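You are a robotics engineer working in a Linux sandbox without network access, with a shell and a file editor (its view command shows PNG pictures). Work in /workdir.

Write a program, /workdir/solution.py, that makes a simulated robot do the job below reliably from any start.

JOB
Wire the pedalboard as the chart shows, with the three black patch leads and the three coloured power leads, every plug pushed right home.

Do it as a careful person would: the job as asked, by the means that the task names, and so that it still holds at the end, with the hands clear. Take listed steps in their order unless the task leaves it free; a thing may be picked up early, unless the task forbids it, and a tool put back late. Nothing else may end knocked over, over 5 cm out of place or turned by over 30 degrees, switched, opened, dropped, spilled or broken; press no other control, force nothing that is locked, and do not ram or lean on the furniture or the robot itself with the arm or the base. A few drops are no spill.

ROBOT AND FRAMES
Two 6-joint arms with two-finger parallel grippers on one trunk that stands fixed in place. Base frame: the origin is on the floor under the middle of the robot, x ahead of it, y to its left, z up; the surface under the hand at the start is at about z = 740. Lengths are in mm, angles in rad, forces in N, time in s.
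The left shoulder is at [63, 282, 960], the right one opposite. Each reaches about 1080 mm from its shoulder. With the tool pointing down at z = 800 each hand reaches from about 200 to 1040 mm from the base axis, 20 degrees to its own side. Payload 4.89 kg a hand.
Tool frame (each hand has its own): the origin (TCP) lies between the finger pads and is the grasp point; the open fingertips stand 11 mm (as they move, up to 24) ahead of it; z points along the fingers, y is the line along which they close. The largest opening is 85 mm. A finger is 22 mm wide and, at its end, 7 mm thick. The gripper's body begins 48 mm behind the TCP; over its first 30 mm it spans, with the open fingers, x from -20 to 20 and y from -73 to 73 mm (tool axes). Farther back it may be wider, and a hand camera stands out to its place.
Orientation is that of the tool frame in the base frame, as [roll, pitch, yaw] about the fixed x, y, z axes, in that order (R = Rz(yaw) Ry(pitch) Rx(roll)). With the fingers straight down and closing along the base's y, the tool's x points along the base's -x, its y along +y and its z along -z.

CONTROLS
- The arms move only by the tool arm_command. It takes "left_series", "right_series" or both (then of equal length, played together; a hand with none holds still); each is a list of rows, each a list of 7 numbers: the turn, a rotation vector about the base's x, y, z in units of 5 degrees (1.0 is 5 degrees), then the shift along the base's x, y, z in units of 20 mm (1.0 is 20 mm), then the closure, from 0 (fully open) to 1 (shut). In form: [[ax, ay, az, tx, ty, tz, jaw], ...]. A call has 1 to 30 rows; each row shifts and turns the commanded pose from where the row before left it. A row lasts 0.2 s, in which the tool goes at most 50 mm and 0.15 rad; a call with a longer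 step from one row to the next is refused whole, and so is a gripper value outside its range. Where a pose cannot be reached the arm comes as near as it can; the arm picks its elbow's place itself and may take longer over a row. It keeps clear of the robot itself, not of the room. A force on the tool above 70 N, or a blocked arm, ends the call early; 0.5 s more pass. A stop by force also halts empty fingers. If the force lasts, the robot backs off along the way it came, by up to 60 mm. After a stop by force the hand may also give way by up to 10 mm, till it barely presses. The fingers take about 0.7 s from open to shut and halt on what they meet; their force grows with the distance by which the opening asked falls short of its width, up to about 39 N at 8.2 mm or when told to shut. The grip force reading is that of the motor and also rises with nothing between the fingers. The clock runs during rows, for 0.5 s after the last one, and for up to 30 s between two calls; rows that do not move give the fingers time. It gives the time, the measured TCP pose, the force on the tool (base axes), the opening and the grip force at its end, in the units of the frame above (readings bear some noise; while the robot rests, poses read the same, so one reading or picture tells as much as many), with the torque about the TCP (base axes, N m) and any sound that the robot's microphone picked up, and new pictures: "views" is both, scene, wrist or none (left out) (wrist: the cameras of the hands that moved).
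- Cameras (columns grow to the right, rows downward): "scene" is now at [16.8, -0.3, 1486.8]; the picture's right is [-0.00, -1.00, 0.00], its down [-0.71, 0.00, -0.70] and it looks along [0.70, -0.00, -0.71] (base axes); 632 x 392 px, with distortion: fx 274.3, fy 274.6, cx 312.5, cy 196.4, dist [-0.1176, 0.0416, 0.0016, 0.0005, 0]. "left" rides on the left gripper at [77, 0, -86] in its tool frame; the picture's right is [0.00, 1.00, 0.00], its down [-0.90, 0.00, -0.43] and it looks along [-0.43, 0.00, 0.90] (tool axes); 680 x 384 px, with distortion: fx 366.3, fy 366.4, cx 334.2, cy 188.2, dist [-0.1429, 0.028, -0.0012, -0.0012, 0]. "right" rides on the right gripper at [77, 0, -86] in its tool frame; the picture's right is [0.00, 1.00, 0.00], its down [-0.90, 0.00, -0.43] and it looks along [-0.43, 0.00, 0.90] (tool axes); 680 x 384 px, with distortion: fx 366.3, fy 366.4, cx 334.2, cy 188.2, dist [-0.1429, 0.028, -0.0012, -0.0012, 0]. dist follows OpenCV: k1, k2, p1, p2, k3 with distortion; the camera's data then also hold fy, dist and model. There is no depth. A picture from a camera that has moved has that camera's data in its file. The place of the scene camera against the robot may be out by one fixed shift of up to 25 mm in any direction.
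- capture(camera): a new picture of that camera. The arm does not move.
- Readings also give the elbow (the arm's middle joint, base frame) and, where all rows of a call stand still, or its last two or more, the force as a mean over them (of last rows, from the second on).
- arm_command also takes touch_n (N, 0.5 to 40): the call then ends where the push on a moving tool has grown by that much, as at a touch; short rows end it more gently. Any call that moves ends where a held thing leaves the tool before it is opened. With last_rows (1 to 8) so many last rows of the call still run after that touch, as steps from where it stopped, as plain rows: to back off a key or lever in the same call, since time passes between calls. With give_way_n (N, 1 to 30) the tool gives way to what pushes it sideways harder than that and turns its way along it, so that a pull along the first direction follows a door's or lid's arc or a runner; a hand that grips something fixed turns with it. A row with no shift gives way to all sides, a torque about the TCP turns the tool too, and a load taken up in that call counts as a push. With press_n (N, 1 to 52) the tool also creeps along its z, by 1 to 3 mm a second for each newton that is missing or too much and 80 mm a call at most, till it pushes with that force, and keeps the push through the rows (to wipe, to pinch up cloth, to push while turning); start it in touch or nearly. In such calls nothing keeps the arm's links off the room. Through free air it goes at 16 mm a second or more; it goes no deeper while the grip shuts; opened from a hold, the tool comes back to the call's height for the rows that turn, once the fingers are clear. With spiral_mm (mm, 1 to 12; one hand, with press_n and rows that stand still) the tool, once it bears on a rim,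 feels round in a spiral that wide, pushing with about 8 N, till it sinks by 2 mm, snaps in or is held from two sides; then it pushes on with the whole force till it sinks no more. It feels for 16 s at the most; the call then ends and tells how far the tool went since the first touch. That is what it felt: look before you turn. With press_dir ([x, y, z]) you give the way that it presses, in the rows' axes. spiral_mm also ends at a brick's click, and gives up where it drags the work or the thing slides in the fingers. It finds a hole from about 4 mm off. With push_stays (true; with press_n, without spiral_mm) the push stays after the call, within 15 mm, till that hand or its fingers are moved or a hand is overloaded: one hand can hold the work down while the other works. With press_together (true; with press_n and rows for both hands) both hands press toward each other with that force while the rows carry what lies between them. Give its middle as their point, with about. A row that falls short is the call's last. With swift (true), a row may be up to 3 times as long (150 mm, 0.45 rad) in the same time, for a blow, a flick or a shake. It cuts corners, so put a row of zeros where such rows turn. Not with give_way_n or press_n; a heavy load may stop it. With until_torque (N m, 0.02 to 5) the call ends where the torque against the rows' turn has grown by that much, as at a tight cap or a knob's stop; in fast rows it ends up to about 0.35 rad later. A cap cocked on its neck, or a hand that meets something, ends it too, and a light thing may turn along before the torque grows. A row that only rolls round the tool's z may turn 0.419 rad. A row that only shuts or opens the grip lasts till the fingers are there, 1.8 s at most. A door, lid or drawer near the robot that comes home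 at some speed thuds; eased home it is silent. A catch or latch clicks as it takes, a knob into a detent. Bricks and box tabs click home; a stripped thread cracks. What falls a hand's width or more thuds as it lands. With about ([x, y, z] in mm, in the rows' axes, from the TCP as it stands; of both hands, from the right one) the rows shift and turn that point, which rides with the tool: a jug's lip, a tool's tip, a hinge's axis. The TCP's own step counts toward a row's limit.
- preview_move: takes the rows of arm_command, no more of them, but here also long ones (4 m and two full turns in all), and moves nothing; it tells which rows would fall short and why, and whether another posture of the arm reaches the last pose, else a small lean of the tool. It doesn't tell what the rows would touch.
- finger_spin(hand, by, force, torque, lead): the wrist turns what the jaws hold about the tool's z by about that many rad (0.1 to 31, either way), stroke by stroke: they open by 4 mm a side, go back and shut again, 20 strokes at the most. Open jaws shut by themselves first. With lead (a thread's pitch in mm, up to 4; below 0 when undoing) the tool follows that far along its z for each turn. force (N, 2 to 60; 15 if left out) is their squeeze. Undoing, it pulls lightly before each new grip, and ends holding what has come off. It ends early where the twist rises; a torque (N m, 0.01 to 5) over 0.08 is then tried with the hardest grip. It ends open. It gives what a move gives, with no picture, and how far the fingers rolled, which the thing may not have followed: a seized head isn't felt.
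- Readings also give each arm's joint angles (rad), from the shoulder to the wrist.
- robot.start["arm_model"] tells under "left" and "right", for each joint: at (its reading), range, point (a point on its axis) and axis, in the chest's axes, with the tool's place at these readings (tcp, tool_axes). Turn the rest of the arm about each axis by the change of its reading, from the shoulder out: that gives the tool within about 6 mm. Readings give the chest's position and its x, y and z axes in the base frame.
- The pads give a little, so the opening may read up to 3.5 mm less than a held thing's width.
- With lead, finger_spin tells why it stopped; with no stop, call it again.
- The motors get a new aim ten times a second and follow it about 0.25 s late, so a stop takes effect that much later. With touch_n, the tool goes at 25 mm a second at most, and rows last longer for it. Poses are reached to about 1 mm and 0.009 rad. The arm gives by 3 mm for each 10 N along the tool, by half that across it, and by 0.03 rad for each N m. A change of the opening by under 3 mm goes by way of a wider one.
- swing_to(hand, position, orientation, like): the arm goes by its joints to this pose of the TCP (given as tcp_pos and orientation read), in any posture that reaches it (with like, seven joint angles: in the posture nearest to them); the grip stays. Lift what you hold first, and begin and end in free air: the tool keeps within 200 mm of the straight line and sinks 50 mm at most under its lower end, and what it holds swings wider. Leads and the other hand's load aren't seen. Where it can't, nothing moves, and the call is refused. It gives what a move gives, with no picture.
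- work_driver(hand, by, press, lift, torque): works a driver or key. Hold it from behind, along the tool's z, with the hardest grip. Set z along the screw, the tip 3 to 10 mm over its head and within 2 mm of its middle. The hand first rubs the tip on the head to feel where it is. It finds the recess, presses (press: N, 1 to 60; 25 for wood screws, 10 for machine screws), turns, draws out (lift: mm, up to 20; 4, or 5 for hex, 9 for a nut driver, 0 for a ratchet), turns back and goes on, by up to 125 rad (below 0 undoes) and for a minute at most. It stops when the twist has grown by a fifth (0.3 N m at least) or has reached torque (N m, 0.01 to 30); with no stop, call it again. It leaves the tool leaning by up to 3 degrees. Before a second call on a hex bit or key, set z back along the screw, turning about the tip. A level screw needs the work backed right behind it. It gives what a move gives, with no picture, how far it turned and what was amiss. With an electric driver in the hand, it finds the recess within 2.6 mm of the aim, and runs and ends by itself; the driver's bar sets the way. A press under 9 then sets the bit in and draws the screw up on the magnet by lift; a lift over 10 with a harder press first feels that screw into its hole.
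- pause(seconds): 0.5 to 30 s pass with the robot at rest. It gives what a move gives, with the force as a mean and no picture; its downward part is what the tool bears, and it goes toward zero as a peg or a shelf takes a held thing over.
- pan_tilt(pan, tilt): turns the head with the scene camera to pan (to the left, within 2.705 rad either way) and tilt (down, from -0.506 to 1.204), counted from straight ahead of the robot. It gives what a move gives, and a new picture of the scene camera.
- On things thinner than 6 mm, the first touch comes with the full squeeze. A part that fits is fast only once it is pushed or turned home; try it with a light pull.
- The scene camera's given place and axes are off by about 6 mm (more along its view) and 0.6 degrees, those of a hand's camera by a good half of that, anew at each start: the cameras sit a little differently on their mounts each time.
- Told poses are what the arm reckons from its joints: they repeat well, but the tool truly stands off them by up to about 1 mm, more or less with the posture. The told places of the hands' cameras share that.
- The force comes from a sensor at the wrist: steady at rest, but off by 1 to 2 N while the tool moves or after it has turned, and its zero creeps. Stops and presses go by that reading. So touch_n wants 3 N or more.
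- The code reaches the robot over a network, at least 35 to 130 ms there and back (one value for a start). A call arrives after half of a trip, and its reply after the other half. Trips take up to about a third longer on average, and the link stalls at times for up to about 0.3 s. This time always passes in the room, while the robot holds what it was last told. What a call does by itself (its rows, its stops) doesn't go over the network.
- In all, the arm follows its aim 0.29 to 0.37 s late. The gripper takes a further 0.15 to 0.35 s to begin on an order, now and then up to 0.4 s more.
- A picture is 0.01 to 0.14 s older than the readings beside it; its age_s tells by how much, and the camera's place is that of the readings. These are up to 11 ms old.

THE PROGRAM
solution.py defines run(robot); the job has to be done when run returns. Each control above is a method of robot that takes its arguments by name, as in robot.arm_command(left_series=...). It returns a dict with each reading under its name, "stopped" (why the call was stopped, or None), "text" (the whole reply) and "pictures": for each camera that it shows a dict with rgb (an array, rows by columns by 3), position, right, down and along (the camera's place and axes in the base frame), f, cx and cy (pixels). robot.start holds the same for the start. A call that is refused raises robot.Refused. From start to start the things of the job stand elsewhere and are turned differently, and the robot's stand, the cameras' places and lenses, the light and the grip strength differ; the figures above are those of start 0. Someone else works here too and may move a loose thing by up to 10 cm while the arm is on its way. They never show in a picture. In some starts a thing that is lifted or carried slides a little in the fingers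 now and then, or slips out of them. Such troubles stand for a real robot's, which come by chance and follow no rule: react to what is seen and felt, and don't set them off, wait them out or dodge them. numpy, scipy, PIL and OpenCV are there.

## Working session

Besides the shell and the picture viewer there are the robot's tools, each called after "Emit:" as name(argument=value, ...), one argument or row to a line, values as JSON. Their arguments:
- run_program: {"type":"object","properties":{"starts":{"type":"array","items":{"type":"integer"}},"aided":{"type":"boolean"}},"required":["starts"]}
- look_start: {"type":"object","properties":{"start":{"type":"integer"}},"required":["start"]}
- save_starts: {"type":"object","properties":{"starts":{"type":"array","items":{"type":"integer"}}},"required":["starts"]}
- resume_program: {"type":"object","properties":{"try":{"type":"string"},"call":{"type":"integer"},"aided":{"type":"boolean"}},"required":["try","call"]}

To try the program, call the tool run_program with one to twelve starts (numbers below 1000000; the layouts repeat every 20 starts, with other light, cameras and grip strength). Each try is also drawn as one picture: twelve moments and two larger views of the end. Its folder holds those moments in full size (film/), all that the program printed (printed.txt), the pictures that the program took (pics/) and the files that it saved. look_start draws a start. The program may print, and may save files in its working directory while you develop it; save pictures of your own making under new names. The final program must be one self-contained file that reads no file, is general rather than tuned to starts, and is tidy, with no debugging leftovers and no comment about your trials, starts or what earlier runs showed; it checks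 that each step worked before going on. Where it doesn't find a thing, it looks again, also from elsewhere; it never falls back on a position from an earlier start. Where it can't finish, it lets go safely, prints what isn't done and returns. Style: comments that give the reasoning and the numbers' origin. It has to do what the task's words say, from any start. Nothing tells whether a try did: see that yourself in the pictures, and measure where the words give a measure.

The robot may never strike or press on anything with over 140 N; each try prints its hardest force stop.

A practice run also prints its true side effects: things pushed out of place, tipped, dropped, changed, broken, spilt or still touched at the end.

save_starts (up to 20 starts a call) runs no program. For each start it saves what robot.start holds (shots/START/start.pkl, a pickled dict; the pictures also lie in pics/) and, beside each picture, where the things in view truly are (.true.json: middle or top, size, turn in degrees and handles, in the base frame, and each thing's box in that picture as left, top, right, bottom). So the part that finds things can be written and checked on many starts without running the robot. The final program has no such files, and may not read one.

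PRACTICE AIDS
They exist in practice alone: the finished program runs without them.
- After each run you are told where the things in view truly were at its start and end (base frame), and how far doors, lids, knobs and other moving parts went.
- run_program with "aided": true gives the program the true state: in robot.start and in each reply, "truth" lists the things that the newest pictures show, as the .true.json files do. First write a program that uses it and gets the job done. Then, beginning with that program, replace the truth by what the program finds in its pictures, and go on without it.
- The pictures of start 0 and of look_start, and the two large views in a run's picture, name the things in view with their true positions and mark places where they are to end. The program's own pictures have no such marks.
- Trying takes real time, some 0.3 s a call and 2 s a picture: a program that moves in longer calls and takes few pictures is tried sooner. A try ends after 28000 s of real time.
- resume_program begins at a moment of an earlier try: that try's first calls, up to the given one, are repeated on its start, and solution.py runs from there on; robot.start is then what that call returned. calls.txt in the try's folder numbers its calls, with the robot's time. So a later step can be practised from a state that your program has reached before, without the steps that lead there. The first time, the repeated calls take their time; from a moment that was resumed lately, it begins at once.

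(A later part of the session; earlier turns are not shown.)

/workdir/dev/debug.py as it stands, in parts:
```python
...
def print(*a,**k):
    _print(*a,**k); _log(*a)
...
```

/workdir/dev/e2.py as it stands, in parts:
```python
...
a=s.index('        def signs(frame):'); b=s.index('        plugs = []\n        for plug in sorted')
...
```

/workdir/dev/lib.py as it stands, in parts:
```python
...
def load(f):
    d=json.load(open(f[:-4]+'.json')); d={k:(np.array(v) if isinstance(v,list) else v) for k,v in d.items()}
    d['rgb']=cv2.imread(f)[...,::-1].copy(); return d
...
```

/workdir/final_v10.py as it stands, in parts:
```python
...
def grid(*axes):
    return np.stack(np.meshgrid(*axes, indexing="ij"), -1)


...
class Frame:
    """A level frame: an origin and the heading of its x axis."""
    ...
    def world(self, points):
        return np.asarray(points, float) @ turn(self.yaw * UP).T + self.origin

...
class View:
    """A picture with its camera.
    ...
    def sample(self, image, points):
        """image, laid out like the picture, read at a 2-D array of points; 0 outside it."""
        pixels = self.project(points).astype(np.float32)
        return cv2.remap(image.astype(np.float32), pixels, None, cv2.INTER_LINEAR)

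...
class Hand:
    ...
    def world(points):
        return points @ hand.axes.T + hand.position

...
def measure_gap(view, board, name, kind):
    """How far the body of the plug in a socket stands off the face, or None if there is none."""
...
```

Emit:
run_program(
  starts=[412,413,414,415,416,417,418,419,428,429,426,423],
)

```text
start 412: the program ran to its end; ended at 1042 s after 378 calls; force stops 0; side effects: none; picture: runs/039_start412/film.png
truly, at the start (base frame, mm): black patch lead middle [632.0, 258.0, 744.0]; patch plug middle [726.0, 269.0, 746.0], turned -94.0 degrees; patch plug middle [724.0, 235.0, 746.0], turned -94.0 degrees; black patch lead middle [828.0, 377.0, 744.0]; patch plug middle [913.0, 337.0, 746.0], turned -125.0 degrees; patch plug middle [894.0, 309.0, 746.0], turned -125.0 degrees; black patch lead middle [658.0, 435.0, 744.0]; patch plug middle [751.0, 451.0, 746.0], turned -91.0 degrees; patch plug middle [750.0, 417.0, 746.0], turned -91.0 degrees; green power lead middle [667.0, -340.0, 743.0]; green power plug middle [753.0, -312.0, 745.0], turned -83.0 degrees; green power plug middle [757.0, -346.0, 745.0], turned -83.0 degrees; blue power lead middle [752.0, -387.0, 742.0]; blue power plug middle [844.0, -311.0, 745.0], turned -59.0 degrees; blue power plug middle [862.0, -340.0, 745.0], turned -59.0 degrees; orange power lead middle [937.0, -393.0, 742.0]
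truly, at the end (base frame, mm): black patch lead middle [674.0, 91.0, 773.0]; patch plug middle [767.0, 109.0, 783.0], turned -93.0 degrees; patch plug middle [764.0, 64.0, 783.0], turned -93.0 degrees; black patch lead middle [668.0, -14.0, 772.0]; patch plug middle [761.0, 4.0, 783.0], turned -93.0 degrees; patch plug middle [758.0, -41.0, 783.0], turned -93.0 degrees; black patch lead middle [662.0, -120.0, 775.0]; patch plug middle [755.0, -100.0, 783.0], turned -93.0 degrees; patch plug middle [752.0, -147.0, 783.0], turned -93.0 degrees; green power lead middle [666.0, -120.0, 767.0]; green power plug middle [751.0, -70.0, 783.0], turned -93.0 degrees; green power plug middle [745.0, -179.0, 783.0], turned -94.0 degrees; blue power lead middle [653.0, -80.0, 770.0]; blue power plug middle [757.0, 35.0, 783.0], turned -93.0 degrees; blue power plug middle [743.0, -209.0, 783.0], turned -94.0 degrees; orange power lead middle [646.0, -48.0, 764.0]
POWER CHORUS: something keeps the fingers from closing round the plug
All twelve plugs are home.

start 413: the program ran to its end; ended at 972 s after 365 calls; force stops 0; side effects: none; picture: runs/039_start413/film.png
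truly, at the start (base frame, mm): black patch lead middle [496.0, 298.0, 744.0]; patch plug middle [586.0, 326.0, 746.0], turned -83.0 degrees; patch plug middle [590.0, 292.0, 746.0], turned -83.0 degrees; black patch lead middle [612.0, 365.0, 744.0]; patch plug middle [701.0, 336.0, 746.0], turned -119.0 degrees; patch plug middle [685.0, 306.0, 746.0], turned -119.0 degrees; black patch lead middle [608.0, 524.0, 744.0]; patch plug middle [701.0, 509.0, 746.0], turned -109.0 degrees; patch plug middle [690.0, 477.0, 746.0], turned -109.0 degrees; green power lead middle [671.0, -296.0, 742.0]; green power plug middle [745.0, -262.0, 745.0], turned -60.0 degrees; green power plug middle [762.0, -291.0, 745.0], turned -60.0 degrees; blue power lead middle [516.0, -357.0, 742.0]; blue power plug middle [630.0, -321.0, 745.0], turned -81.0 degrees; blue power plug middle [635.0, -355.0, 745.0], turned -81.0 degrees; orange power lead middle [634.0, -402.0, 742.0]
truly, at the end (base frame, mm): black patch lead middle [457.0, 156.0, 771.0]; patch plug middle [544.0, 130.0, 783.0], turned -91.0 degrees; patch plug middle [544.0, 175.0, 783.0], turned -90.0 degrees; black patch lead middle [456.0, 51.0, 771.0]; patch plug middle [543.0, 25.0, 783.0], turned -91.0 degrees; patch plug middle [543.0, 70.0, 783.0], turned -90.0 degrees; black patch lead middle [451.0, -60.0, 775.0]; patch plug middle [543.0, -35.0, 783.0], turned -90.0 degrees; patch plug middle [543.0, -82.0, 783.0], turned -90.0 degrees; green power lead middle [457.0, -50.0, 766.0]; green power plug middle [538.0, -5.0, 783.0], turned -90.0 degrees; green power plug middle [537.0, -114.0, 783.0], turned -90.0 degrees; blue power lead middle [440.0, -22.0, 766.0]; blue power plug middle [538.0, 100.0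, 783.0], turned -90.0 degrees; blue power plug middle [537.0, -144.0, 783.0], turned -90.0 degrees; orange power lead middle [432.0, 13.0, 765.0]
All twelve plugs are home.

start 414: the program ran to its end; ended at 969 s after 364 calls; force stops 0; side effects: none; picture: runs/039_start414/film.png
truly, at the start (base frame, mm): black patch lead middle [757.0, 258.0, 744.0]; patch plug middle [850.0, 270.0, 746.0], turned -93.0 degrees; patch plug middle [848.0, 236.0, 746.0], turned -93.0 degrees; black patch lead middle [850.0, 381.0, 744.0]; patch plug middle [944.0, 377.0, 746.0], turned -115.0 degrees; patch plug middle [930.0, 346.0, 746.0], turned -115.0 degrees; black patch lead middle [716.0, 378.0, 744.0]; patch plug middle [794.0, 431.0, 746.0], turned -66.0 degrees; patch plug middle [807.0, 400.0, 746.0], turned -66.0 degrees; green power lead middle [704.0, -318.0, 743.0]; green power plug middle [793.0, -307.0, 745.0], turned -94.0 degrees; green power plug middle [791.0, -341.0, 745.0], turned -94.0 degrees; blue power lead middle [900.0, -372.0, 742.0]; blue power plug middle [1019.0, -365.0, 745.0], turned -95.0 degrees; blue power plug middle [1016.0, -399.0, 745.0], turned -95.0 degrees; orange power lead middle [861.0, -543.0, 742.0]
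truly, at the end (base frame, mm): black patch lead middle [671.0, 60.0, 771.0]; patch plug middle [761.0, 50.0, 783.0], turned -80.0 degrees; patch plug middle [753.0, 94.0, 783.0], turned -79.0 degrees; black patch lead middle [712.0, -163.0, 765.0]; patch plug middle [792.0, -112.0, 783.0], turned -80.0 degrees; patch plug middle [800.0, -159.0, 783.0], turned -79.0 degrees; black patch lead middle [687.0, -50.0, 771.0]; patch plug middle [772.0, -9.0, 783.0], turned -79.0 degrees; patch plug middle [780.0, -53.0, 783.0], turned -79.0 degrees; green power lead middle [711.0, -153.0, 766.0]; green power plug middle [801.0, -191.0, 783.0], turned -79.0 degrees; blue power lead middle [687.0, -115.0, 769.0]; blue power plug middle [761.0, 19.0, 783.0], turned -79.0 degrees; blue power plug middle [807.0, -220.0, 783.0], turned -79.0 degrees; orange power lead middle [675.0, -83.0, 765.0]; orange power plug middle [742.0, 122.0, 783.0], turned -79.0 degrees
All twelve plugs are home.

start 415: the program ran to its end; ended at 938 s after 350 calls; force stops 0; side effects: none; picture: runs/039_start415/film.png
truly, at the start (base frame, mm): black patch lead middle [664.0, 259.0, 744.0]; patch plug middle [758.0, 268.0, 746.0], turned -95.0 degrees; patch plug middle [755.0, 234.0, 746.0], turned -95.0 degrees; black patch lead middle [809.0, 361.0, 748.0]; patch plug middle [903.0, 369.0, 746.0], turned -97.0 degrees; patch plug middle [899.0, 335.0, 746.0], turned -97.0 degrees; black patch lead middle [702.0, 322.0, 744.0]; patch plug middle [791.0, 351.0, 746.0], turned -83.0 degrees; patch plug middle [796.0, 317.0, 746.0], turned -83.0 degrees; green power lead middle [698.0, -283.0, 743.0]; green power plug middle [782.0, -316.0, 745.0], turned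 -123.0 degrees; green power plug middle [763.0, -345.0, 745.0], turned -123.0 degrees; blue power lead middle [771.0, -433.0, 742.0]; blue power plug middle [872.0, -369.0, 745.0], turned -66.0 degrees; blue power plug middle [886.0, -400.0, 745.0], turned -66.0 degrees; orange power lead middle [818.0, -521.0, 742.0]
truly, at the end (base frame, mm): black patch lead middle [607.0, 69.0, 771.0]; patch plug middle [696.0, 53.0, 783.0], turned -84.0 degrees; patch plug middle [691.0, 98.0, 783.0], turned -83.0 degrees; black patch lead middle [614.0, -42.0, 777.0]; patch plug middle [703.0, -6.0, 783.0], turned -83.0 degrees; patch plug middle [708.0, -51.0, 783.0], turned -83.0 degrees; black patch lead middle [626.0, -146.0, 775.0]; patch plug middle [715.0, -111.0, 783.0], turned -84.0 degrees; patch plug middle [720.0, -157.0, 783.0], turned -83.0 degrees; green power lead middle [639.0, -143.0, 768.0]; green power plug middle [719.0, -190.0, 783.0], turned -84.0 degrees; green power plug middle [706.0, -82.0, 783.0], turned -83.0 degrees; blue power lead middle [610.0, -111.0, 773.0]; blue power plug middle [694.0, 23.0, 783.0], turned -83.0 degrees; blue power plug middle [722.0, -219.0, 783.0], turned -84.0 degrees; orange power lead middle [599.0, -74.0, 763.0]
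All twelve plugs are home.

start 416: the program ran to its end; ended at 1205 s after 456 calls; force stops 0; side effects: none; picture: runs/039_start416/film.png
truly, at the start (base frame, mm): black patch lead middle [635.0, 266.0, 744.0]; patch plug middle [728.0, 277.0, 746.0], turned -93.0 degrees; patch plug middle [726.0, 244.0, 746.0], turned -93.0 degrees; black patch lead middle [535.0, 291.0, 747.0]; patch plug middle [613.0, 335.0, 747.0], turned 128.0 degrees; patch plug middle [625.0, 304.0, 748.0], turned 92.0 degrees; black patch lead middle [590.0, 404.0, 744.0]; patch plug middle [676.0, 446.0, 746.0], turned -73.0 degrees; patch plug middle [682.0, 414.0, 746.0], turned -73.0 degrees; green power lead middle [769.0, -299.0, 743.0]; green power plug middle [858.0, -308.0, 745.0], turned -107.0 degrees; green power plug middle [848.0, -341.0, 745.0], turned -106.0 degrees; blue power lead middle [604.0, -353.0, 743.0]; blue power plug middle [720.0, -321.0, 745.0], turned -81.0 degrees; blue power plug middle [723.0, -365.0, 745.0], turned -95.0 degrees; orange power lead middle [770.0, -374.0, 742.0]
truly, at the end (base frame, mm): black patch lead middle [562.0, -12.0, 770.0]; patch plug middle [650.0, -35.0, 783.0], turned -88.0 degrees; patch plug middle [648.0, 10.0, 783.0], turned -87.0 degrees; black patch lead middle [557.0, 90.0, 774.0]; patch plug middle [643.0, 115.0, 783.0], turned 93.0 degrees; patch plug middle [645.0, 70.0, 783.0], turned 92.0 degrees; black patch lead middle [562.0, -124.0, 775.0]; patch plug middle [653.0, -95.0, 783.0], turned -88.0 degrees; patch plug middle [655.0, -142.0, 783.0], turned -88.0 degrees; green power lead middle [583.0, -135.0, 766.0]; green power plug middle [651.0, -174.0, 783.0], turned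 -88.0 degrees; green power plug middle [646.0, -65.0, 783.0], turned -87.0 degrees; blue power lead middle [549.0, -88.0, 768.0]; blue power plug middle [641.0, 40.0, 783.0], turned -87.0 degrees; blue power plug middle [652.0, -204.0, 783.0], turned -88.0 degrees; orange power lead middle [556.0, -49.0, 771.0]
FUZZ OUT: the fingers shut on nothing
POWER ECHO: something keeps the fingers from closing round the plug
POWER ECHO: something keeps the fingers from closing round the plug
POWER ECHO: no loose green plug is in sight
POWER ECHO: something keeps the fingers from closing round the plug
All twelve plugs are home.

start 417: the program ran to its end; ended at 1080 s after 408 calls; force stops 0; side effects: none; picture: runs/039_start417/film.png
truly, at the start (base frame, mm): black patch lead middle [627.0, 262.0, 744.0]; patch plug middle [719.0, 280.0, 746.0], turned -90.0 degrees; patch plug middle [719.0, 246.0, 746.0], turned -90.0 degrees; black patch lead middle [624.0, 330.0, 744.0]; patch plug middle [717.0, 346.0, 746.0], turned -91.0 degrees; patch plug middle [717.0, 312.0, 746.0], turned -91.0 degrees; black patch lead middle [587.0, 393.0, 744.0]; patch plug middle [666.0, 445.0, 746.0], turned -67.0 degrees; patch plug middle [679.0, 414.0, 746.0], turned -67.0 degrees; green power lead middle [605.0, -300.0, 743.0]; green power plug middle [695.0, -298.0, 745.0], turned -99.0 degrees; green power plug middle [689.0, -331.0, 745.0], turned -99.0 degrees; blue power lead middle [680.0, -355.0, 743.0]; blue power plug middle [795.0, -317.0, 745.0], turned -99.0 degrees; blue power plug middle [789.0, -351.0, 745.0], turned -99.0 degrees; orange power lead middle [794.0, -402.0, 742.0]
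truly, at the end (base frame, mm): black patch lead middle [563.0, 93.0, 772.0]; patch plug middle [651.0, 75.0, 783.0], turned -86.0 degrees; patch plug middle [648.0, 120.0, 783.0], turned -85.0 degrees; black patch lead middle [575.0, -122.0, 775.0]; patch plug middle [665.0, -89.0, 783.0], turned -86.0 degrees; patch plug middle [668.0, -136.0, 783.0], turned -85.0 degrees; black patch lead middle [567.0, -16.0, 773.0]; patch plug middle [656.0, 15.0, 783.0], turned -86.0 degrees; patch plug middle [660.0, -29.0, 783.0], turned -85.0 degrees; green power lead middle [582.0, -122.0, 764.0]; green power plug middle [657.0, -60.0, 783.0], turned -85.0 degrees; green power plug middle [666.0, -168.0, 783.0], turned -86.0 degrees; blue power lead middle [564.0, -91.0, 767.0]; blue power plug middle [649.0, 45.0, 783.0], turned -85.0 degrees; blue power plug middle [668.0, -198.0, 783.0], turned -86.0 degrees; orange power lead middle [550.0, -50.0, 765.0]
ECHO 9V: the plug isn't where it was seen
POWER CHORUS: the fingers shut on nothing
All twelve plugs are home.

start 418: the program ran to its end; ended at 934 s after 337 calls; force stops 0; side effects: none; picture: runs/039_start418/film.png
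truly, at the start (base frame, mm): black patch lead middle [528.0, 262.0, 744.0]; patch plug middle [622.0, 265.0, 746.0], turned -99.0 degrees; patch plug middle [617.0, 232.0, 746.0], turned -99.0 degrees; black patch lead middle [630.0, 322.0, 744.0]; patch plug middle [724.0, 323.0, 746.0], turned -100.0 degrees; patch plug middle [718.0, 289.0, 746.0], turned -100.0 degrees; black patch lead middle [630.0, 438.0, 744.0]; patch plug middle [723.0, 425.0, 746.0], turned -108.0 degrees; patch plug middle [713.0, 393.0, 746.0], turned -108.0 degrees; green power lead middle [725.0, -311.0, 743.0]; green power plug middle [809.0, -281.0, 745.0], turned -82.0 degrees; green power plug middle [814.0, -315.0, 745.0], turned -82.0 degrees; blue power lead middle [597.0, -382.0, 742.0]; blue power plug middle [710.0, -344.0, 745.0], turned -80.0 degrees; blue power plug middle [716.0, -377.0, 745.0], turned -80.0 degrees; orange power lead middle [757.0, -473.0, 742.0]
truly, at the end (base frame, mm): black patch lead middle [492.0, 70.0, 771.0]; patch plug middle [582.0, 53.0, 783.0], turned -84.0 degrees; patch plug middle [577.0, 98.0, 783.0], turned -83.0 degrees; black patch lead middle [510.0, -145.0, 775.0]; patch plug middle [599.0, -111.0, 783.0], turned -84.0 degrees; patch plug middle [604.0, -157.0, 783.0], turned -84.0 degrees; black patch lead middle [500.0, -40.0, 772.0]; patch plug middle [588.0, -6.0, 783.0], turned -84.0 degrees; patch plug middle [593.0, -51.0, 783.0], turned -84.0 degrees; green power lead middle [516.0, -146.0, 764.0]; green power plug middle [591.0, -82.0, 783.0], turned -83.0 degrees; green power plug middle [602.0, -190.0, 783.0], turned -84.0 degrees; blue power lead middle [494.0, -108.0, 769.0]; blue power plug middle [580.0,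 23.0, 783.0], turned -84.0 degrees; blue power plug middle [606.0, -220.0, 783.0], turned -84.0 degrees; orange power lead middle [485.0, -74.0, 764.0]
All twelve plugs are home.

start 419: the program ran to its end; ended at 950 s after 355 calls; force stops 0; side effects: none; picture: runs/039_start419/film.png
truly, at the start (base frame, mm): black patch lead middle [532.0, 303.0, 744.0]; patch plug middle [621.0, 274.0, 746.0], turned -118.0 degrees; patch plug middle [605.0, 244.0, 746.0], turned -118.0 degrees; black patch lead middle [606.0, 361.0, 744.0]; patch plug middle [697.0, 387.0, 746.0], turned -85.0 degrees; patch plug middle [700.0, 353.0, 746.0], turned -85.0 degrees; black patch lead middle [689.0, 476.0, 744.0]; patch plug middle [783.0, 472.0, 746.0], turned -102.0 degrees; patch plug middle [776.0, 439.0, 746.0], turned -102.0 degrees; green power lead middle [575.0, -253.0, 745.0]; green power plug middle [623.0, -180.0, 745.0], turned -49.0 degrees; green power plug middle [659.0, -210.0, 745.0], turned -56.0 degrees; blue power lead middle [592.0, -297.0, 742.0]; blue power plug middle [710.0, -319.0, 745.0], turned -105.0 degrees; blue power plug middle [698.0, -350.0, 745.0], turned -109.0 degrees; orange power lead middle [667.0, -487.0, 742.0]
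truly, at the end (base frame, mm): black patch lead middle [606.0, 44.0, 772.0]; patch plug middle [697.0, 69.0, 783.0], turned -89.0 degrees; patch plug middle [698.0, 24.0, 783.0], turned -89.0 degrees; black patch lead middle [607.0, -62.0, 775.0]; patch plug middle [699.0, -36.0, 783.0], turned -89.0 degrees; patch plug middle [699.0, -83.0, 783.0], turned -89.0 degrees; black patch lead middle [604.0, 149.0, 773.0]; patch plug middle [695.0, 174.0, 783.0], turned -89.0 degrees; patch plug middle [696.0, 129.0, 783.0], turned -89.0 degrees; green power lead middle [612.0, -63.0, 765.0]; green power plug middle [693.0, -6.0, 783.0], turned -89.0 degrees; green power plug middle [694.0, -115.0, 783.0], turned -89.0 degrees; blue power lead middle [595.0, -24.0, 767.0]; blue power plug middle [691.0, 99.0, 783.0], turned -89.0 degrees; blue power plug middle [695.0, -145.0, 783.0], turned -89.0 degrees; orange power lead middle [586.0, 12.0, 766.0]
All twelve plugs are home.

start 428: the program ran to its end; ended at 970 s after 355 calls; force stops 0; side effects: none; picture: runs/039_start428/film.png
truly, at the start (base frame, mm): black patch lead middle [608.0, 317.0, 744.0]; patch plug middle [701.0, 332.0, 746.0], turned -91.0 degrees; patch plug middle [700.0, 298.0, 746.0], turned -91.0 degrees; black patch lead middle [510.0, 380.0, 744.0]; patch plug middle [604.0, 390.0, 746.0], turned -94.0 degrees; patch plug middle [601.0, 356.0, 746.0], turned -94.0 degrees; black patch lead middle [695.0, 366.0, 744.0]; patch plug middle [768.0, 422.0, 746.0], turned -57.0 degrees; patch plug middle [787.0, 393.0, 746.0], turned -56.0 degrees; green power lead middle [565.0, -264.0, 743.0]; green power plug middle [655.0, -264.0, 745.0], turned -101.0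 degrees; green power plug middle [648.0, -297.0, 745.0], turned -100.0 degrees; blue power lead middle [606.0, -363.0, 742.0]; blue power plug middle [720.0, -326.0, 745.0], turned -80.0 degrees; blue power plug middle [726.0, -359.0, 745.0], turned -80.0 degrees; orange power lead middle [798.0, -251.0, 743.0]
truly, at the end (base frame, mm): black patch lead middle [553.0, 160.0, 772.0]; patch plug middle [636.0, 121.0, 783.0], turned -99.0 degrees; patch plug middle [642.0, 166.0, 783.0], turned -98.0 degrees; black patch lead middle [516.0, -52.0, 772.0]; patch plug middle [610.0, -42.0, 783.0], turned -99.0 degrees; patch plug middle [603.0, -88.0, 783.0], turned -99.0 degrees; black patch lead middle [535.0, 61.0, 770.0]; patch plug middle [626.0, 62.0, 783.0], turned -99.0 degrees; patch plug middle [619.0, 17.0, 783.0], turned -99.0 degrees; green power lead middle [520.0, -48.0, 774.0]; green power plug middle [593.0, -119.0, 783.0], turned 81.0 degrees; green power plug middle [610.0, -12.0, 783.0], turned 81.0 degrees; blue power lead middle [511.0, -14.0, 765.0]; blue power plug middle [626.0, 92.0, 783.0], turned -98.0 degrees; blue power plug middle [588.0, -149.0, 783.0], turned -99.0 degrees; orange power lead middle [533.0, -9.0, 779.0]
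All twelve plugs are home.

start 429: the program ran to its end; ended at 887 s after 346 calls; force stops 0; side effects: none; picture: runs/039_start429/film.png
truly, at the start (base frame, mm): black patch lead middle [727.0, 220.0, 744.0]; patch plug middle [797.0, 281.0, 746.0], turned -56.0 degrees; patch plug middle [816.0, 253.0, 746.0], turned -56.0 degrees; black patch lead middle [552.0, 302.0, 744.0]; patch plug middle [638.0, 342.0, 747.0], turned -76.0 degrees; patch plug middle [646.0, 308.0, 746.0], turned -76.0 degrees; black patch lead middle [701.0, 382.0, 744.0]; patch plug middle [771.0, 445.0, 746.0], turned -59.0 degrees; patch plug middle [789.0, 416.0, 746.0], turned -59.0 degrees; green power lead middle [467.0, -204.0, 743.0]; green power plug middle [555.0, -221.0, 745.0], turned -112.0 degrees; green power plug middle [542.0, -253.0, 745.0], turned -112.0 degrees; blue power lead middle [674.0, -292.0, 742.0]; blue power plug middle [788.0, -333.0, 745.0], turned -127.0 degrees; blue power plug middle [768.0, -360.0, 745.0], turned -127.0 degrees; orange power lead middle [677.0, -446.0, 742.0]
truly, at the end (base frame, mm): black patch lead middle [518.0, 66.0, 775.0]; patch plug middle [609.0, 55.0, 783.0], turned -82.0 degrees; patch plug middle [602.0, 99.0, 783.0], turned -81.0 degrees; black patch lead middle [543.0, -146.0, 775.0]; patch plug middle [631.0, -109.0, 783.0], turned -82.0 degrees; patch plug middle [638.0, -155.0, 783.0], turned -82.0 degrees; black patch lead middle [529.0, -41.0, 772.0]; patch plug middle [617.0, -5.0, 783.0], turned -82.0 degrees; patch plug middle [623.0, -49.0, 783.0], turned -82.0 degrees; green power lead middle [548.0, -145.0, 766.0]; green power plug middle [622.0, -80.0, 783.0],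 turned -82.0 degrees; green power plug middle [637.0, -187.0, 783.0], turned -83.0 degrees; blue power lead middle [528.0, -111.0, 771.0]; blue power plug middle [641.0, -217.0, 783.0], turned 97.0 degrees; blue power plug middle [607.0, 24.0, 783.0], turned 99.0 degrees; orange power lead middle [514.0, -75.0, 767.0]
All twelve plugs are home.

start 426: the program ran to its end; ended at 1397 s after 488 calls; force stops 0; side effects: none; picture: runs/039_start426/film.png
truly, at the start (base frame, mm): black patch lead middle [653.0, 360.0, 744.0]; patch plug middle [746.0, 378.0, 746.0], turned -89.0 degrees; patch plug middle [746.0, 344.0, 746.0], turned -89.0 degrees; black patch lead middle [734.0, 456.0, 744.0]; patch plug middle [828.0, 451.0, 746.0], turned -104.0 degrees; patch plug middle [820.0, 417.0, 746.0], turned -104.0 degrees; black patch lead middle [685.0, 509.0, 744.0]; patch plug middle [770.0, 549.0, 746.0], turned -75.0 degrees; patch plug middle [779.0, 516.0, 746.0], turned -75.0 degrees; green power lead middle [691.0, -263.0, 742.0]; green power plug middle [759.0, -204.0, 745.0], turned -60.0 degrees; green power plug middle [776.0, -234.0, 745.0], turned -60.0 degrees; blue power lead middle [780.0, -245.0, 746.0]; blue power plug middle [897.0, -266.0, 745.0], turned -108.0 degrees; blue power plug middle [886.0, -298.0, 745.0], turned -108.0 degrees; orange power lead middle [630.0, -392.0, 742.0]
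truly, at the end (base frame, mm): black patch lead middle [615.0, 207.0, 771.0]; patch plug middle [701.0, 178.0, 783.0], turned -93.0 degrees; patch plug middle [703.0, 223.0, 783.0], turned -92.0 degrees; black patch lead middle [605.0, 98.0, 775.0]; patch plug middle [698.0, 118.0, 783.0], turned -93.0 degrees; patch plug middle [696.0, 73.0, 783.0], turned -92.0 degrees; black patch lead middle [601.0, -9.0, 775.0]; patch plug middle [694.0, 13.0, 783.0], turned -93.0 degrees; patch plug middle [692.0, -34.0, 783.0], turned -93.0 degrees; green power lead middle [644.0, 10.0, 792.0]; green power plug middle [690.0, 43.0, 783.0], turned -93.0 degrees; green power plug middle [685.0, -66.0, 783.0], turned -93.0 degrees; blue power lead middle [654.0, 49.0, 799.0]; blue power plug middle [684.0, -96.0, 783.0], turned -93.0 degrees; blue power plug middle [693.0, 148.0, 783.0], turned 80.0 degrees; orange power lead middle [587.0, 67.0, 762.0]
POWER ECHO: something keeps the fingers from closing round the plug
POWER ECHO: something keeps the fingers from closing round the plug
ECHO 9V: something keeps the fingers from closing round the plug
ECHO 9V: no part of the green lead is within reach
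ECHO 9V: the cable isn't where it was seen
All twelve plugs are home.

start 423: the program ran to its end; ended at 935 s after 354 calls; force stops 0; side effects: none; picture: runs/039_start423/film.png
truly, at the start (base frame, mm): black patch lead middle [666.0, 349.0, 744.0]; patch plug middle [753.0, 315.0, 746.0], turned -122.0 degrees; patch plug middle [735.0, 286.0, 746.0], turned -122.0 degrees; black patch lead middle [845.0, 416.0, 744.0]; patch plug middle [938.0, 404.0, 746.0], turned -108.0 degrees; patch plug middle [928.0, 371.0, 746.0], turned -108.0 degrees; black patch lead middle [819.0, 538.0, 744.0]; patch plug middle [907.0, 506.0, 746.0], turned -120.0 degrees; patch plug middle [890.0, 476.0, 746.0], turned -120.0 degrees; green power lead middle [668.0, -230.0, 744.0]; green power plug middle [762.0, -245.0, 745.0], turned -110.0 degrees; green power plug middle [731.0, -293.0, 745.0], turned -115.0 degrees; blue power lead middle [743.0, -254.0, 742.0]; blue power plug middle [870.0, -280.0, 745.0], turned -110.0 degrees; blue power plug middle [836.0, -303.0, 745.0], turned -93.0 degrees; orange power lead middle [857.0, -467.0, 742.0]
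truly, at the end (base frame, mm): black patch lead middle [708.0, -60.0, 775.0]; patch plug middle [801.0, -40.0, 783.0], turned -93.0 degrees; patch plug middle [799.0, -86.0, 783.0], turned -93.0 degrees; black patch lead middle [714.0, 46.0, 773.0]; patch plug middle [806.0, 65.0, 783.0], turned -93.0 degrees; patch plug middle [804.0, 20.0, 783.0], turned -93.0 degrees; black patch lead middle [719.0, 150.0, 773.0]; patch plug middle [812.0, 170.0, 783.0], turned -93.0 degrees; patch plug middle [809.0, 125.0, 783.0], turned -93.0 degrees; green power lead middle [713.0, -59.0, 764.0]; green power plug middle [798.0, -9.0, 783.0], turned -93.0 degrees; green power plug middle [792.0, -118.0, 783.0], turned -93.0 degrees; blue power lead middle [700.0, -22.0, 767.0]; blue power plug middle [803.0, 95.0, 783.0], turned -92.0 degrees; blue power plug middle [791.0, -148.0, 783.0], turned -93.0 degrees; orange power lead middle [694.0, 15.0, 766.0]
All twelve plugs are home.
```

```bash
cd /workdir && cat dev/ends.py && python3 dev/ends.py '039_*'; ls runs/039_start426/pics | tail -24 | tr '\n' ' '; tail -30 runs/039_start426/calls.txt | tr '\n' ';'
```

```text
# ends.py glob: the last two hand-camera pictures (the final look along the row) of each try
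import sys,glob,cv2,numpy as np
rows=[]
for d in sorted(glob.glob('/workdir/runs/'+sys.argv[1])):
    f=[x for x in sorted(glob.glob(d+'/pics/*.png')) if 'scene' not in x][-2:]
    ims=[(255*(cv2.imread(x)[::-1,::-1]/255.)**.7).astype(np.uint8)[150:384].copy() for x in f]
    cv2.putText(ims[0],d.split('start')[1],(3,225),0,.7,(0,255,255),2); rows.append(np.hstack(ims))
for k in range(0,len(rows),6): cv2.imwrite(f'/workdir/v/end{k//6}.png',np.vstack(rows[k:k+6]))
506_right.json 506_right.png 509_right.json 509_right.png 513_right.json 513_right.png 521_right.json 521_right.png 522_right.json 522_right.png 523_right.json 523_right.png 525_left.json 525_left.png 529_left.json 529_left.png 534_left.json 534_left.png 542_left.json 542_left.png 543_left.json 543_left.png 544_left.json 544_left.png 459 1325.4 s arm_command;460 1326.5 s arm_command;461 1327.5 s arm_command;462 1328.5 s arm_command;463 1329.9 s arm_command;464 1331.5 s arm_command;465 1333.8 s arm_command;466 1335.9 s arm_command;467 1341.9 s arm_command;468 1345.7 s arm_command;469 1347.7 s arm_command;470 1351.5 s arm_command;471 1352.9 s arm_command;472 1359.8 s arm_command;473 1366.6 s arm_command;474 1373.4 s arm_command;475 1376.0 s arm_command;476 1377.2 s arm_command;477 1378.3 s arm_command;478 1380.1 s arm_command;479 1381.5 s arm_command;480 1382.6 s arm_command;481 1383.6 s arm_command;482 1384.6 s arm_command;483 1386.5 s arm_command;484 1388.1 s arm_command;485 1390.0 s arm_command;486 1392.0 s arm_command;487 1393.1 s arm_command;488 1396.7 s arm_command;
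```

View /workdir/v/end1.png

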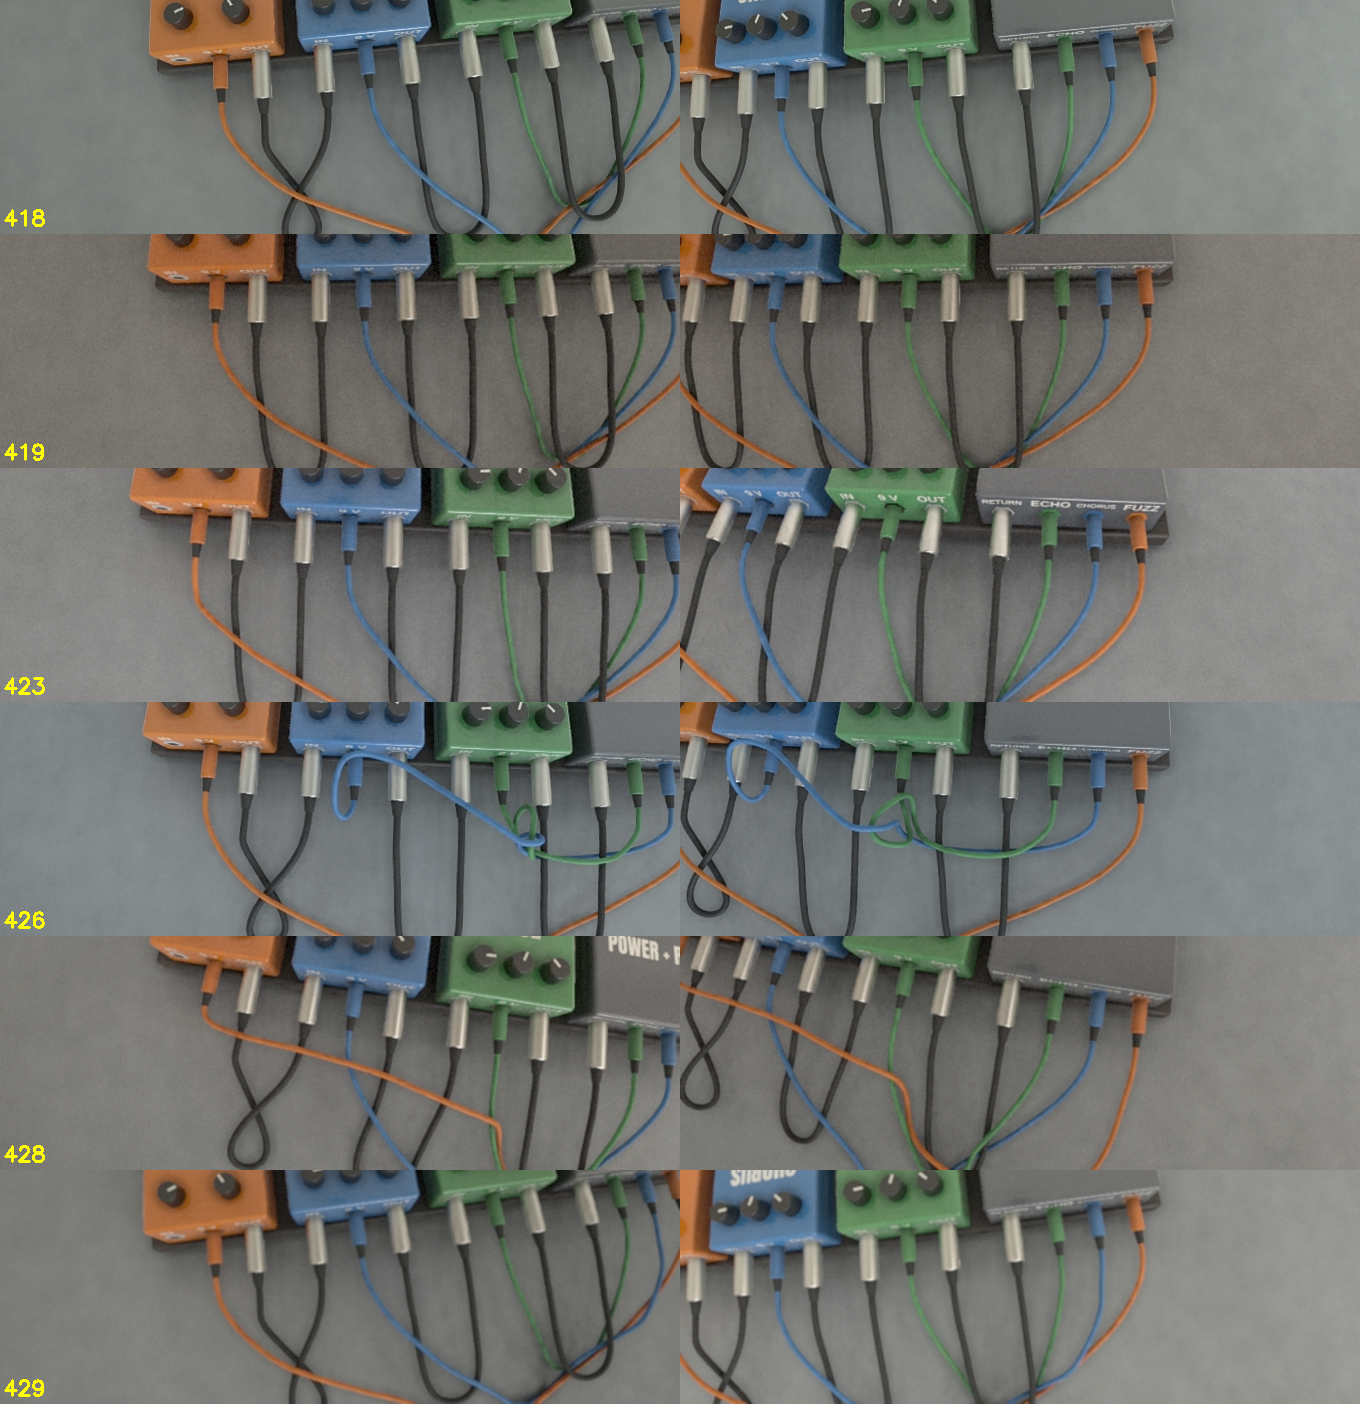

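```bash
cd /workdir && cat runs/039_start426/pics/543_left.json | cut -c1-700; ls runs/039_start426 runs/039_start426/film; ls runs/039_start426/pics/*.png | tail -40 | xargs -n1 basename | tr '\n' ' '
```

```text
{"position": [643.9, 156.0, 1035.9], "right": [0.0003, 1.0, 0.0022], "down": [0.9718, -0.0007, 0.2356], "along": [0.2356, 0.0021, -0.9718], "f": 366.3, "cx": 334.2, "cy": 188.2, "fy": 366.4, "dist": [-0.1429, 0.028, -0.0012, -0.0012, 0], "model": "radial", "age_s": 0.04}
runs/039_start426:
calls.txt
film
film.png
pics
printed.txt
solution.py

runs/039_start426/film:
00_0s.png
01_32s.png
02_96s.png
03_140s.png
04_199s.png
05_330s.png
06_462s.png
07_721s.png
08_843s.png
09_985s.png
10_1216s.png
11_1397s.png
405_right.png 406_right.png 416_right.png 417_right.png 418_right.png 421_right.png 436_right.png 437_right.png 438_right.png 441_right.png 447_right.png 455_right.png 456_right.png 457_right.png 458_right.png 462_right.png 467_right.png 474_right.png 475_right.png 476_right.png 477_right.png 478_right.png 481_right.png 491_right.png 492_right.png 493_right.png 504_right.png 505_right.png 506_right.png 509_right.png 513_right.png 521_right.png 522_right.png 523_right.png 525_left.png 529_left.png 534_left.png 542_left.png 543_left.png 544_left.png 
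```

View /workdir/v/end0.png

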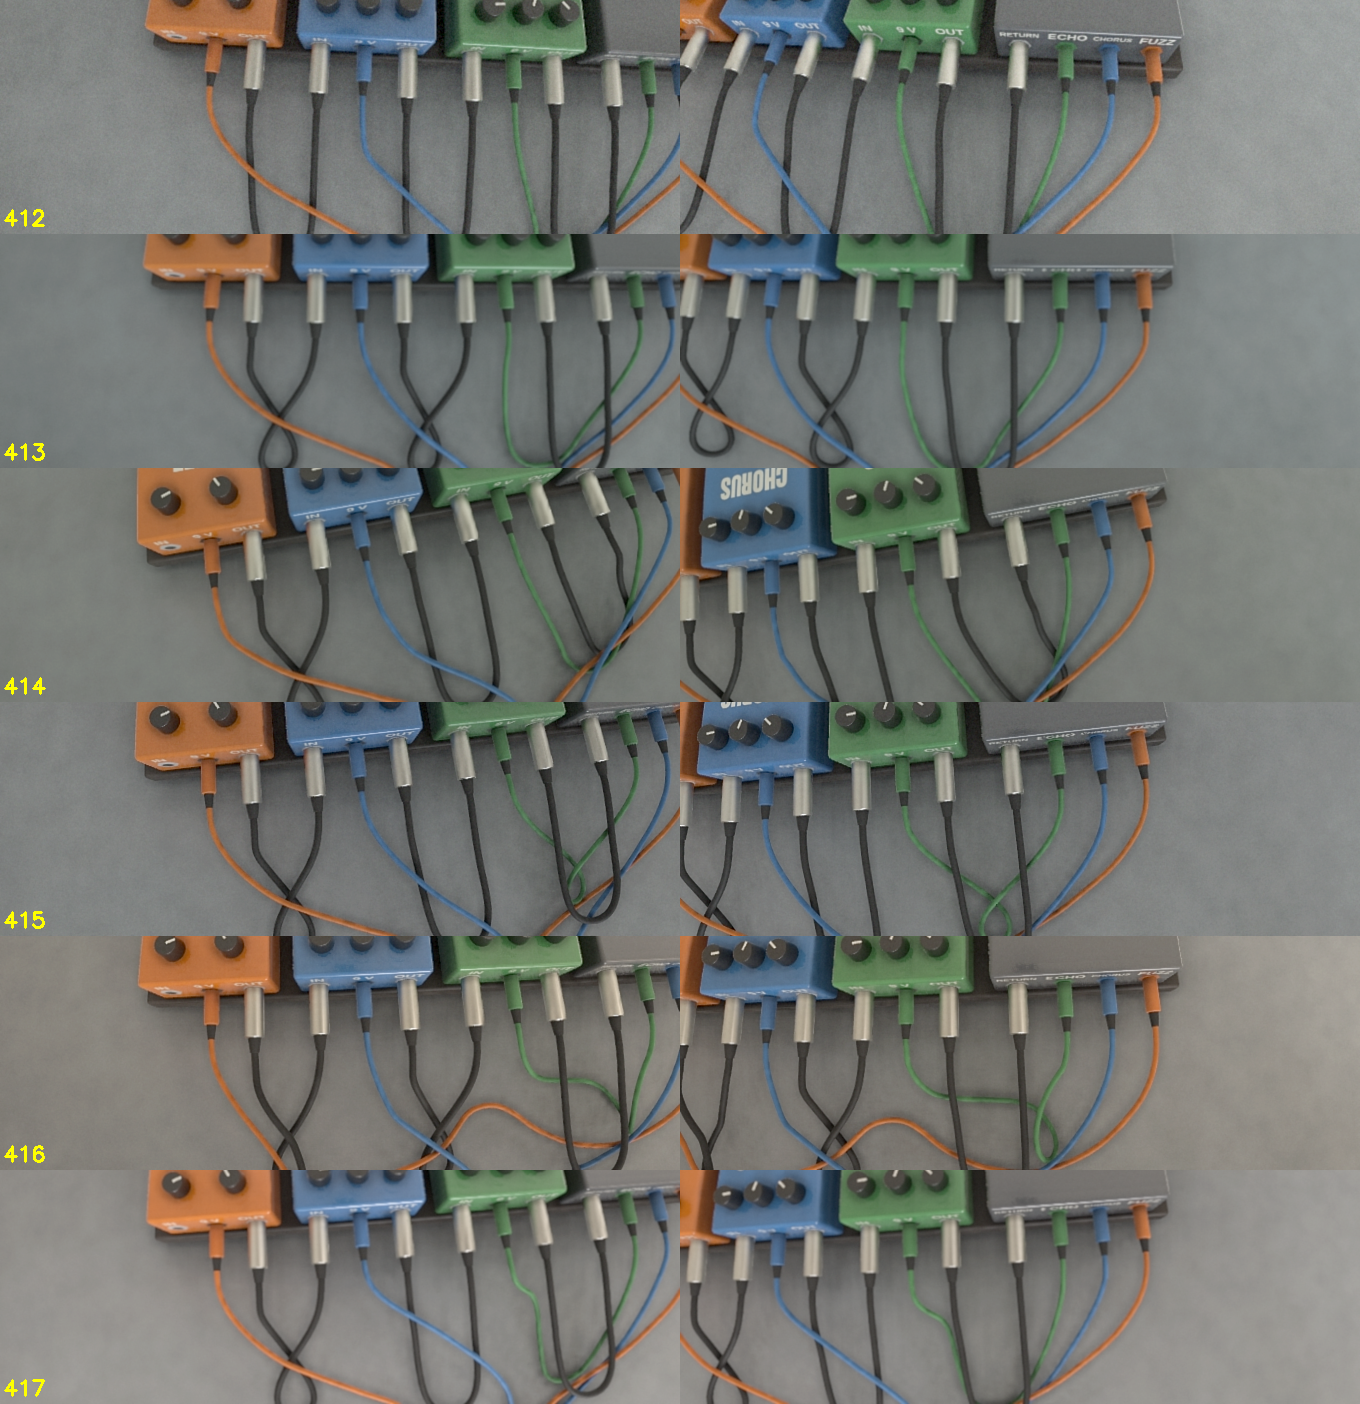

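```bash
cd /workdir && cat > dev/rowgap.py <<'E'
# rowgap.py run x y yaw(deg) pics...: rectified top view of the plug row + gaps
import sys,json,cv2,numpy as np
sys.path.insert(0,'/workdir')
import final_v10 as S
run=sys.argv[1]; b=S.Frame(np.array([float(sys.argv[2]),float(sys.argv[3]),740.]),np.radians(float(sys.argv[4])))
kinds={n:k for k,*p in S.WIRING for n in p}
ims=[]
for p in sys.argv[5:]:
    d=json.load(open(f'runs/{run}/pics/{p}.json')); d['rgb']=cv2.imread(f'runs/{run}/pics/{p}.png')[...,::-1]
    d['position']=np.array(d['position']); v=S.View(d)
    g={n:S.measure_gap(v,b,n,kinds[n]) for n in S.SOCKET_Y if n in kinds}
    print(p,{n:None if x is None else round(float(x),1) for n,x in g.items()})
    pts=b.world(S.grid(np.arange(15,-60,-.2),np.arange(195,-80,-.2),[47])[:,:,0])
    ims.append((255*(v.sample(v.rgb,pts)/255)**.7)[...,::-1].astype(np.uint8))
cv2.imwrite('v/a.png',np.vstack(ims))
E
python3 dev/rowgap.py 039_start426 703.4 77.6 -2.6 543_left 544_left 476_right
```

```text
543_left {'FUZZ 9V': 5.3, 'FUZZ OUT': 4.9, 'CHORUS IN': 4.8, 'CHORUS 9V': 5.7, 'CHORUS OUT': 4.7, 'ECHO IN': 6.4, 'ECHO 9V': 4.9, 'ECHO OUT': 4.9, 'RETURN': 4.8, 'POWER ECHO': 4.7, 'POWER CHORUS': 4.8, 'POWER FUZZ': None}
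544_left {'FUZZ 9V': None, 'FUZZ OUT': 4.8, 'CHORUS IN': 7.6, 'CHORUS 9V': 5.6, 'CHORUS OUT': 4.5, 'ECHO IN': 4.6, 'ECHO 9V': 4.6, 'ECHO OUT': 4.7, 'RETURN': 4.5, 'POWER ECHO': 4.7, 'POWER CHORUS': 4.9, 'POWER FUZZ': 5.0}
476_right {'FUZZ 9V': None, 'FUZZ OUT': None, 'CHORUS IN': None, 'CHORUS 9V': None, 'CHORUS OUT': None, 'ECHO IN': None, 'ECHO 9V': None, 'ECHO OUT': None, 'RETURN': None, 'POWER ECHO': None, 'POWER CHORUS': -3.4, 'POWER FUZZ': None}
```

View /workdir/v/a.png

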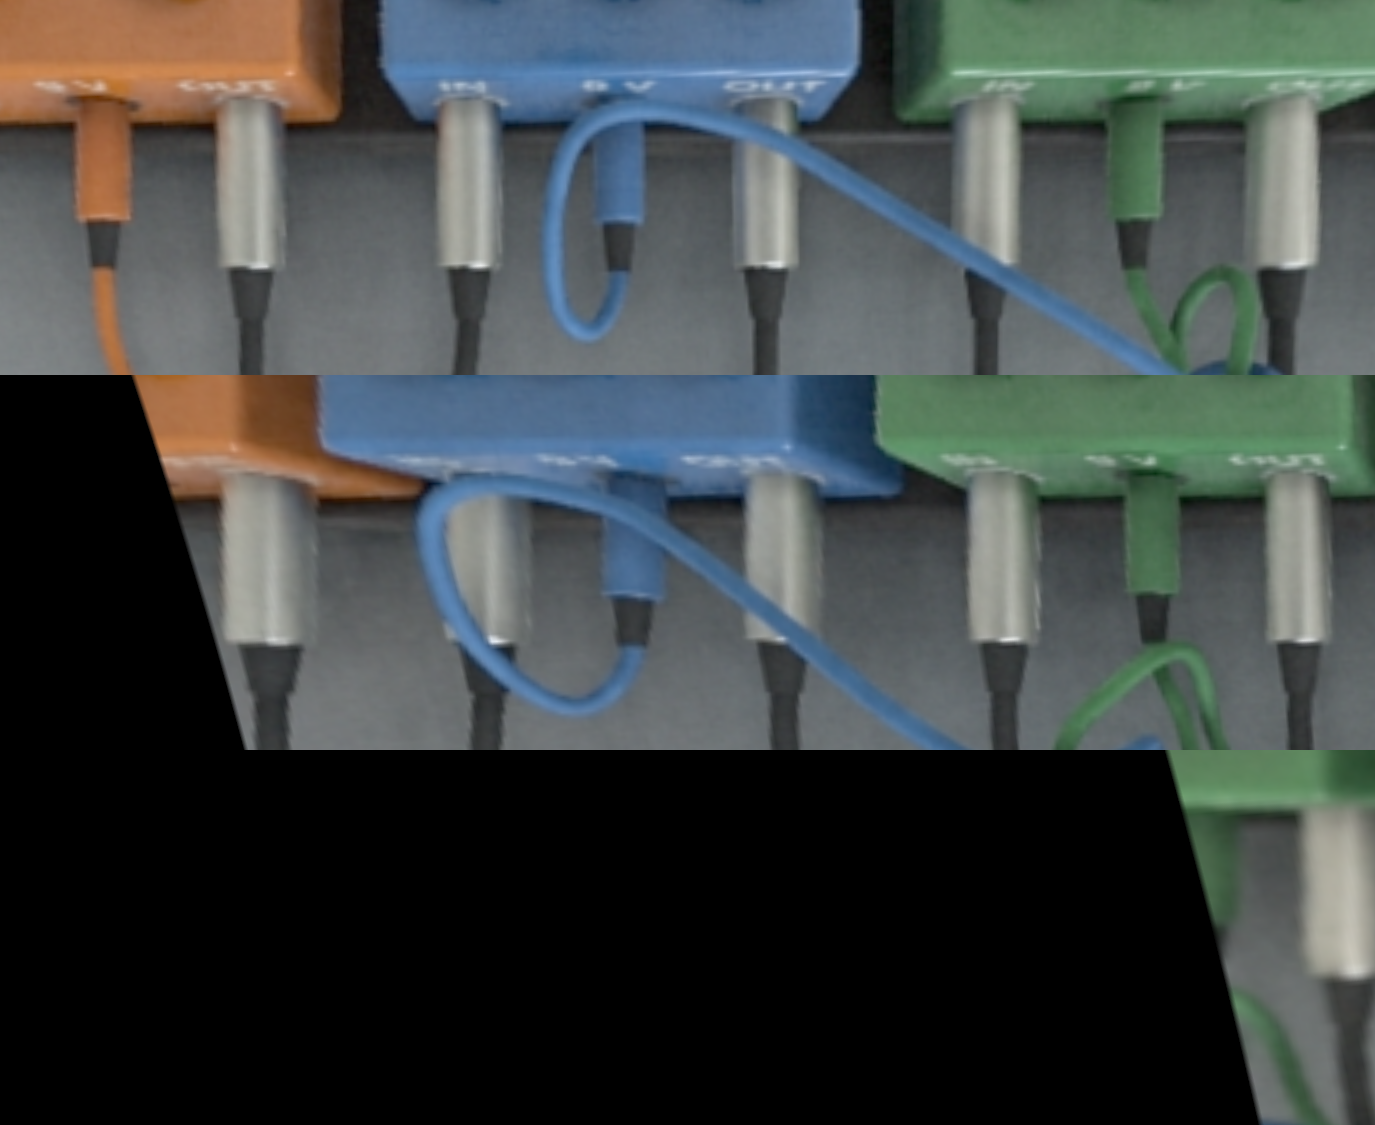

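```bash
cd /workdir && python3 -c "
import cv2,numpy as np,glob
fs='521_right 522_right 523_right 525_left 529_left 534_left 542_left 513_right 509_right'.split()
ims=[cv2.imread(f'runs/039_start426/pics/{f}.png')[::-1,::-1] for f in fs]
ims=[(255*(i/255.)**.7).astype(np.uint8) for i in ims]
for i,f in zip(ims,fs): cv2.putText(i,f,(5,375),0,.9,(0,255,255),2)
cv2.imwrite('v/a.png',cv2.resize(np.vstack([np.hstack(ims[k:k+3]) for k in (0,3,6)]),None,fx=.66,fy=.66,interpolation=cv2.INTER_AREA))"; python3 dev/rowgap.py 039_start426 703.4 77.6 -2.6 522_right 523_right >/tmp/o; cat /tmp/o; python3 -c "
import cv2,numpy as np,glob
fs='521_right 522_right 523_right 525_left 529_left 534_left 542_left 513_right 509_right'.split()
ims=[cv2.imread(f'runs/039_start426/pics/{f}.png')[::-1,::-1] for f in fs]
ims=[(255*(i/255.)**.7).astype(np.uint8) for i in ims]
for i,f in zip(ims,fs): cv2.putText(i,f,(5,375),0,.9,(0,255,255),2)
cv2.imwrite('v/a.png',cv2.resize(np.vstack([np.hstack(ims[k:k+3]) for k in (0,3,6)]),None,fx=.66,fy=.66,interpolation=cv2.INTER_AREA))"
```

```text
522_right {'FUZZ 9V': None, 'FUZZ OUT': None, 'CHORUS IN': None, 'CHORUS 9V': None, 'CHORUS OUT': None, 'ECHO IN': None, 'ECHO 9V': None, 'ECHO OUT': -3.4, 'RETURN': None, 'POWER ECHO': None, 'POWER CHORUS': None, 'POWER FUZZ': -2.1}
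523_right {'FUZZ 9V': None, 'FUZZ OUT': 2.2, 'CHORUS IN': None, 'CHORUS 9V': None, 'CHORUS OUT': None, 'ECHO IN': None, 'ECHO 9V': None, 'ECHO OUT': -3.4, 'RETURN': -3.3, 'POWER ECHO': -2.9, 'POWER CHORUS': -3.0, 'POWER FUZZ': -2.5}
```

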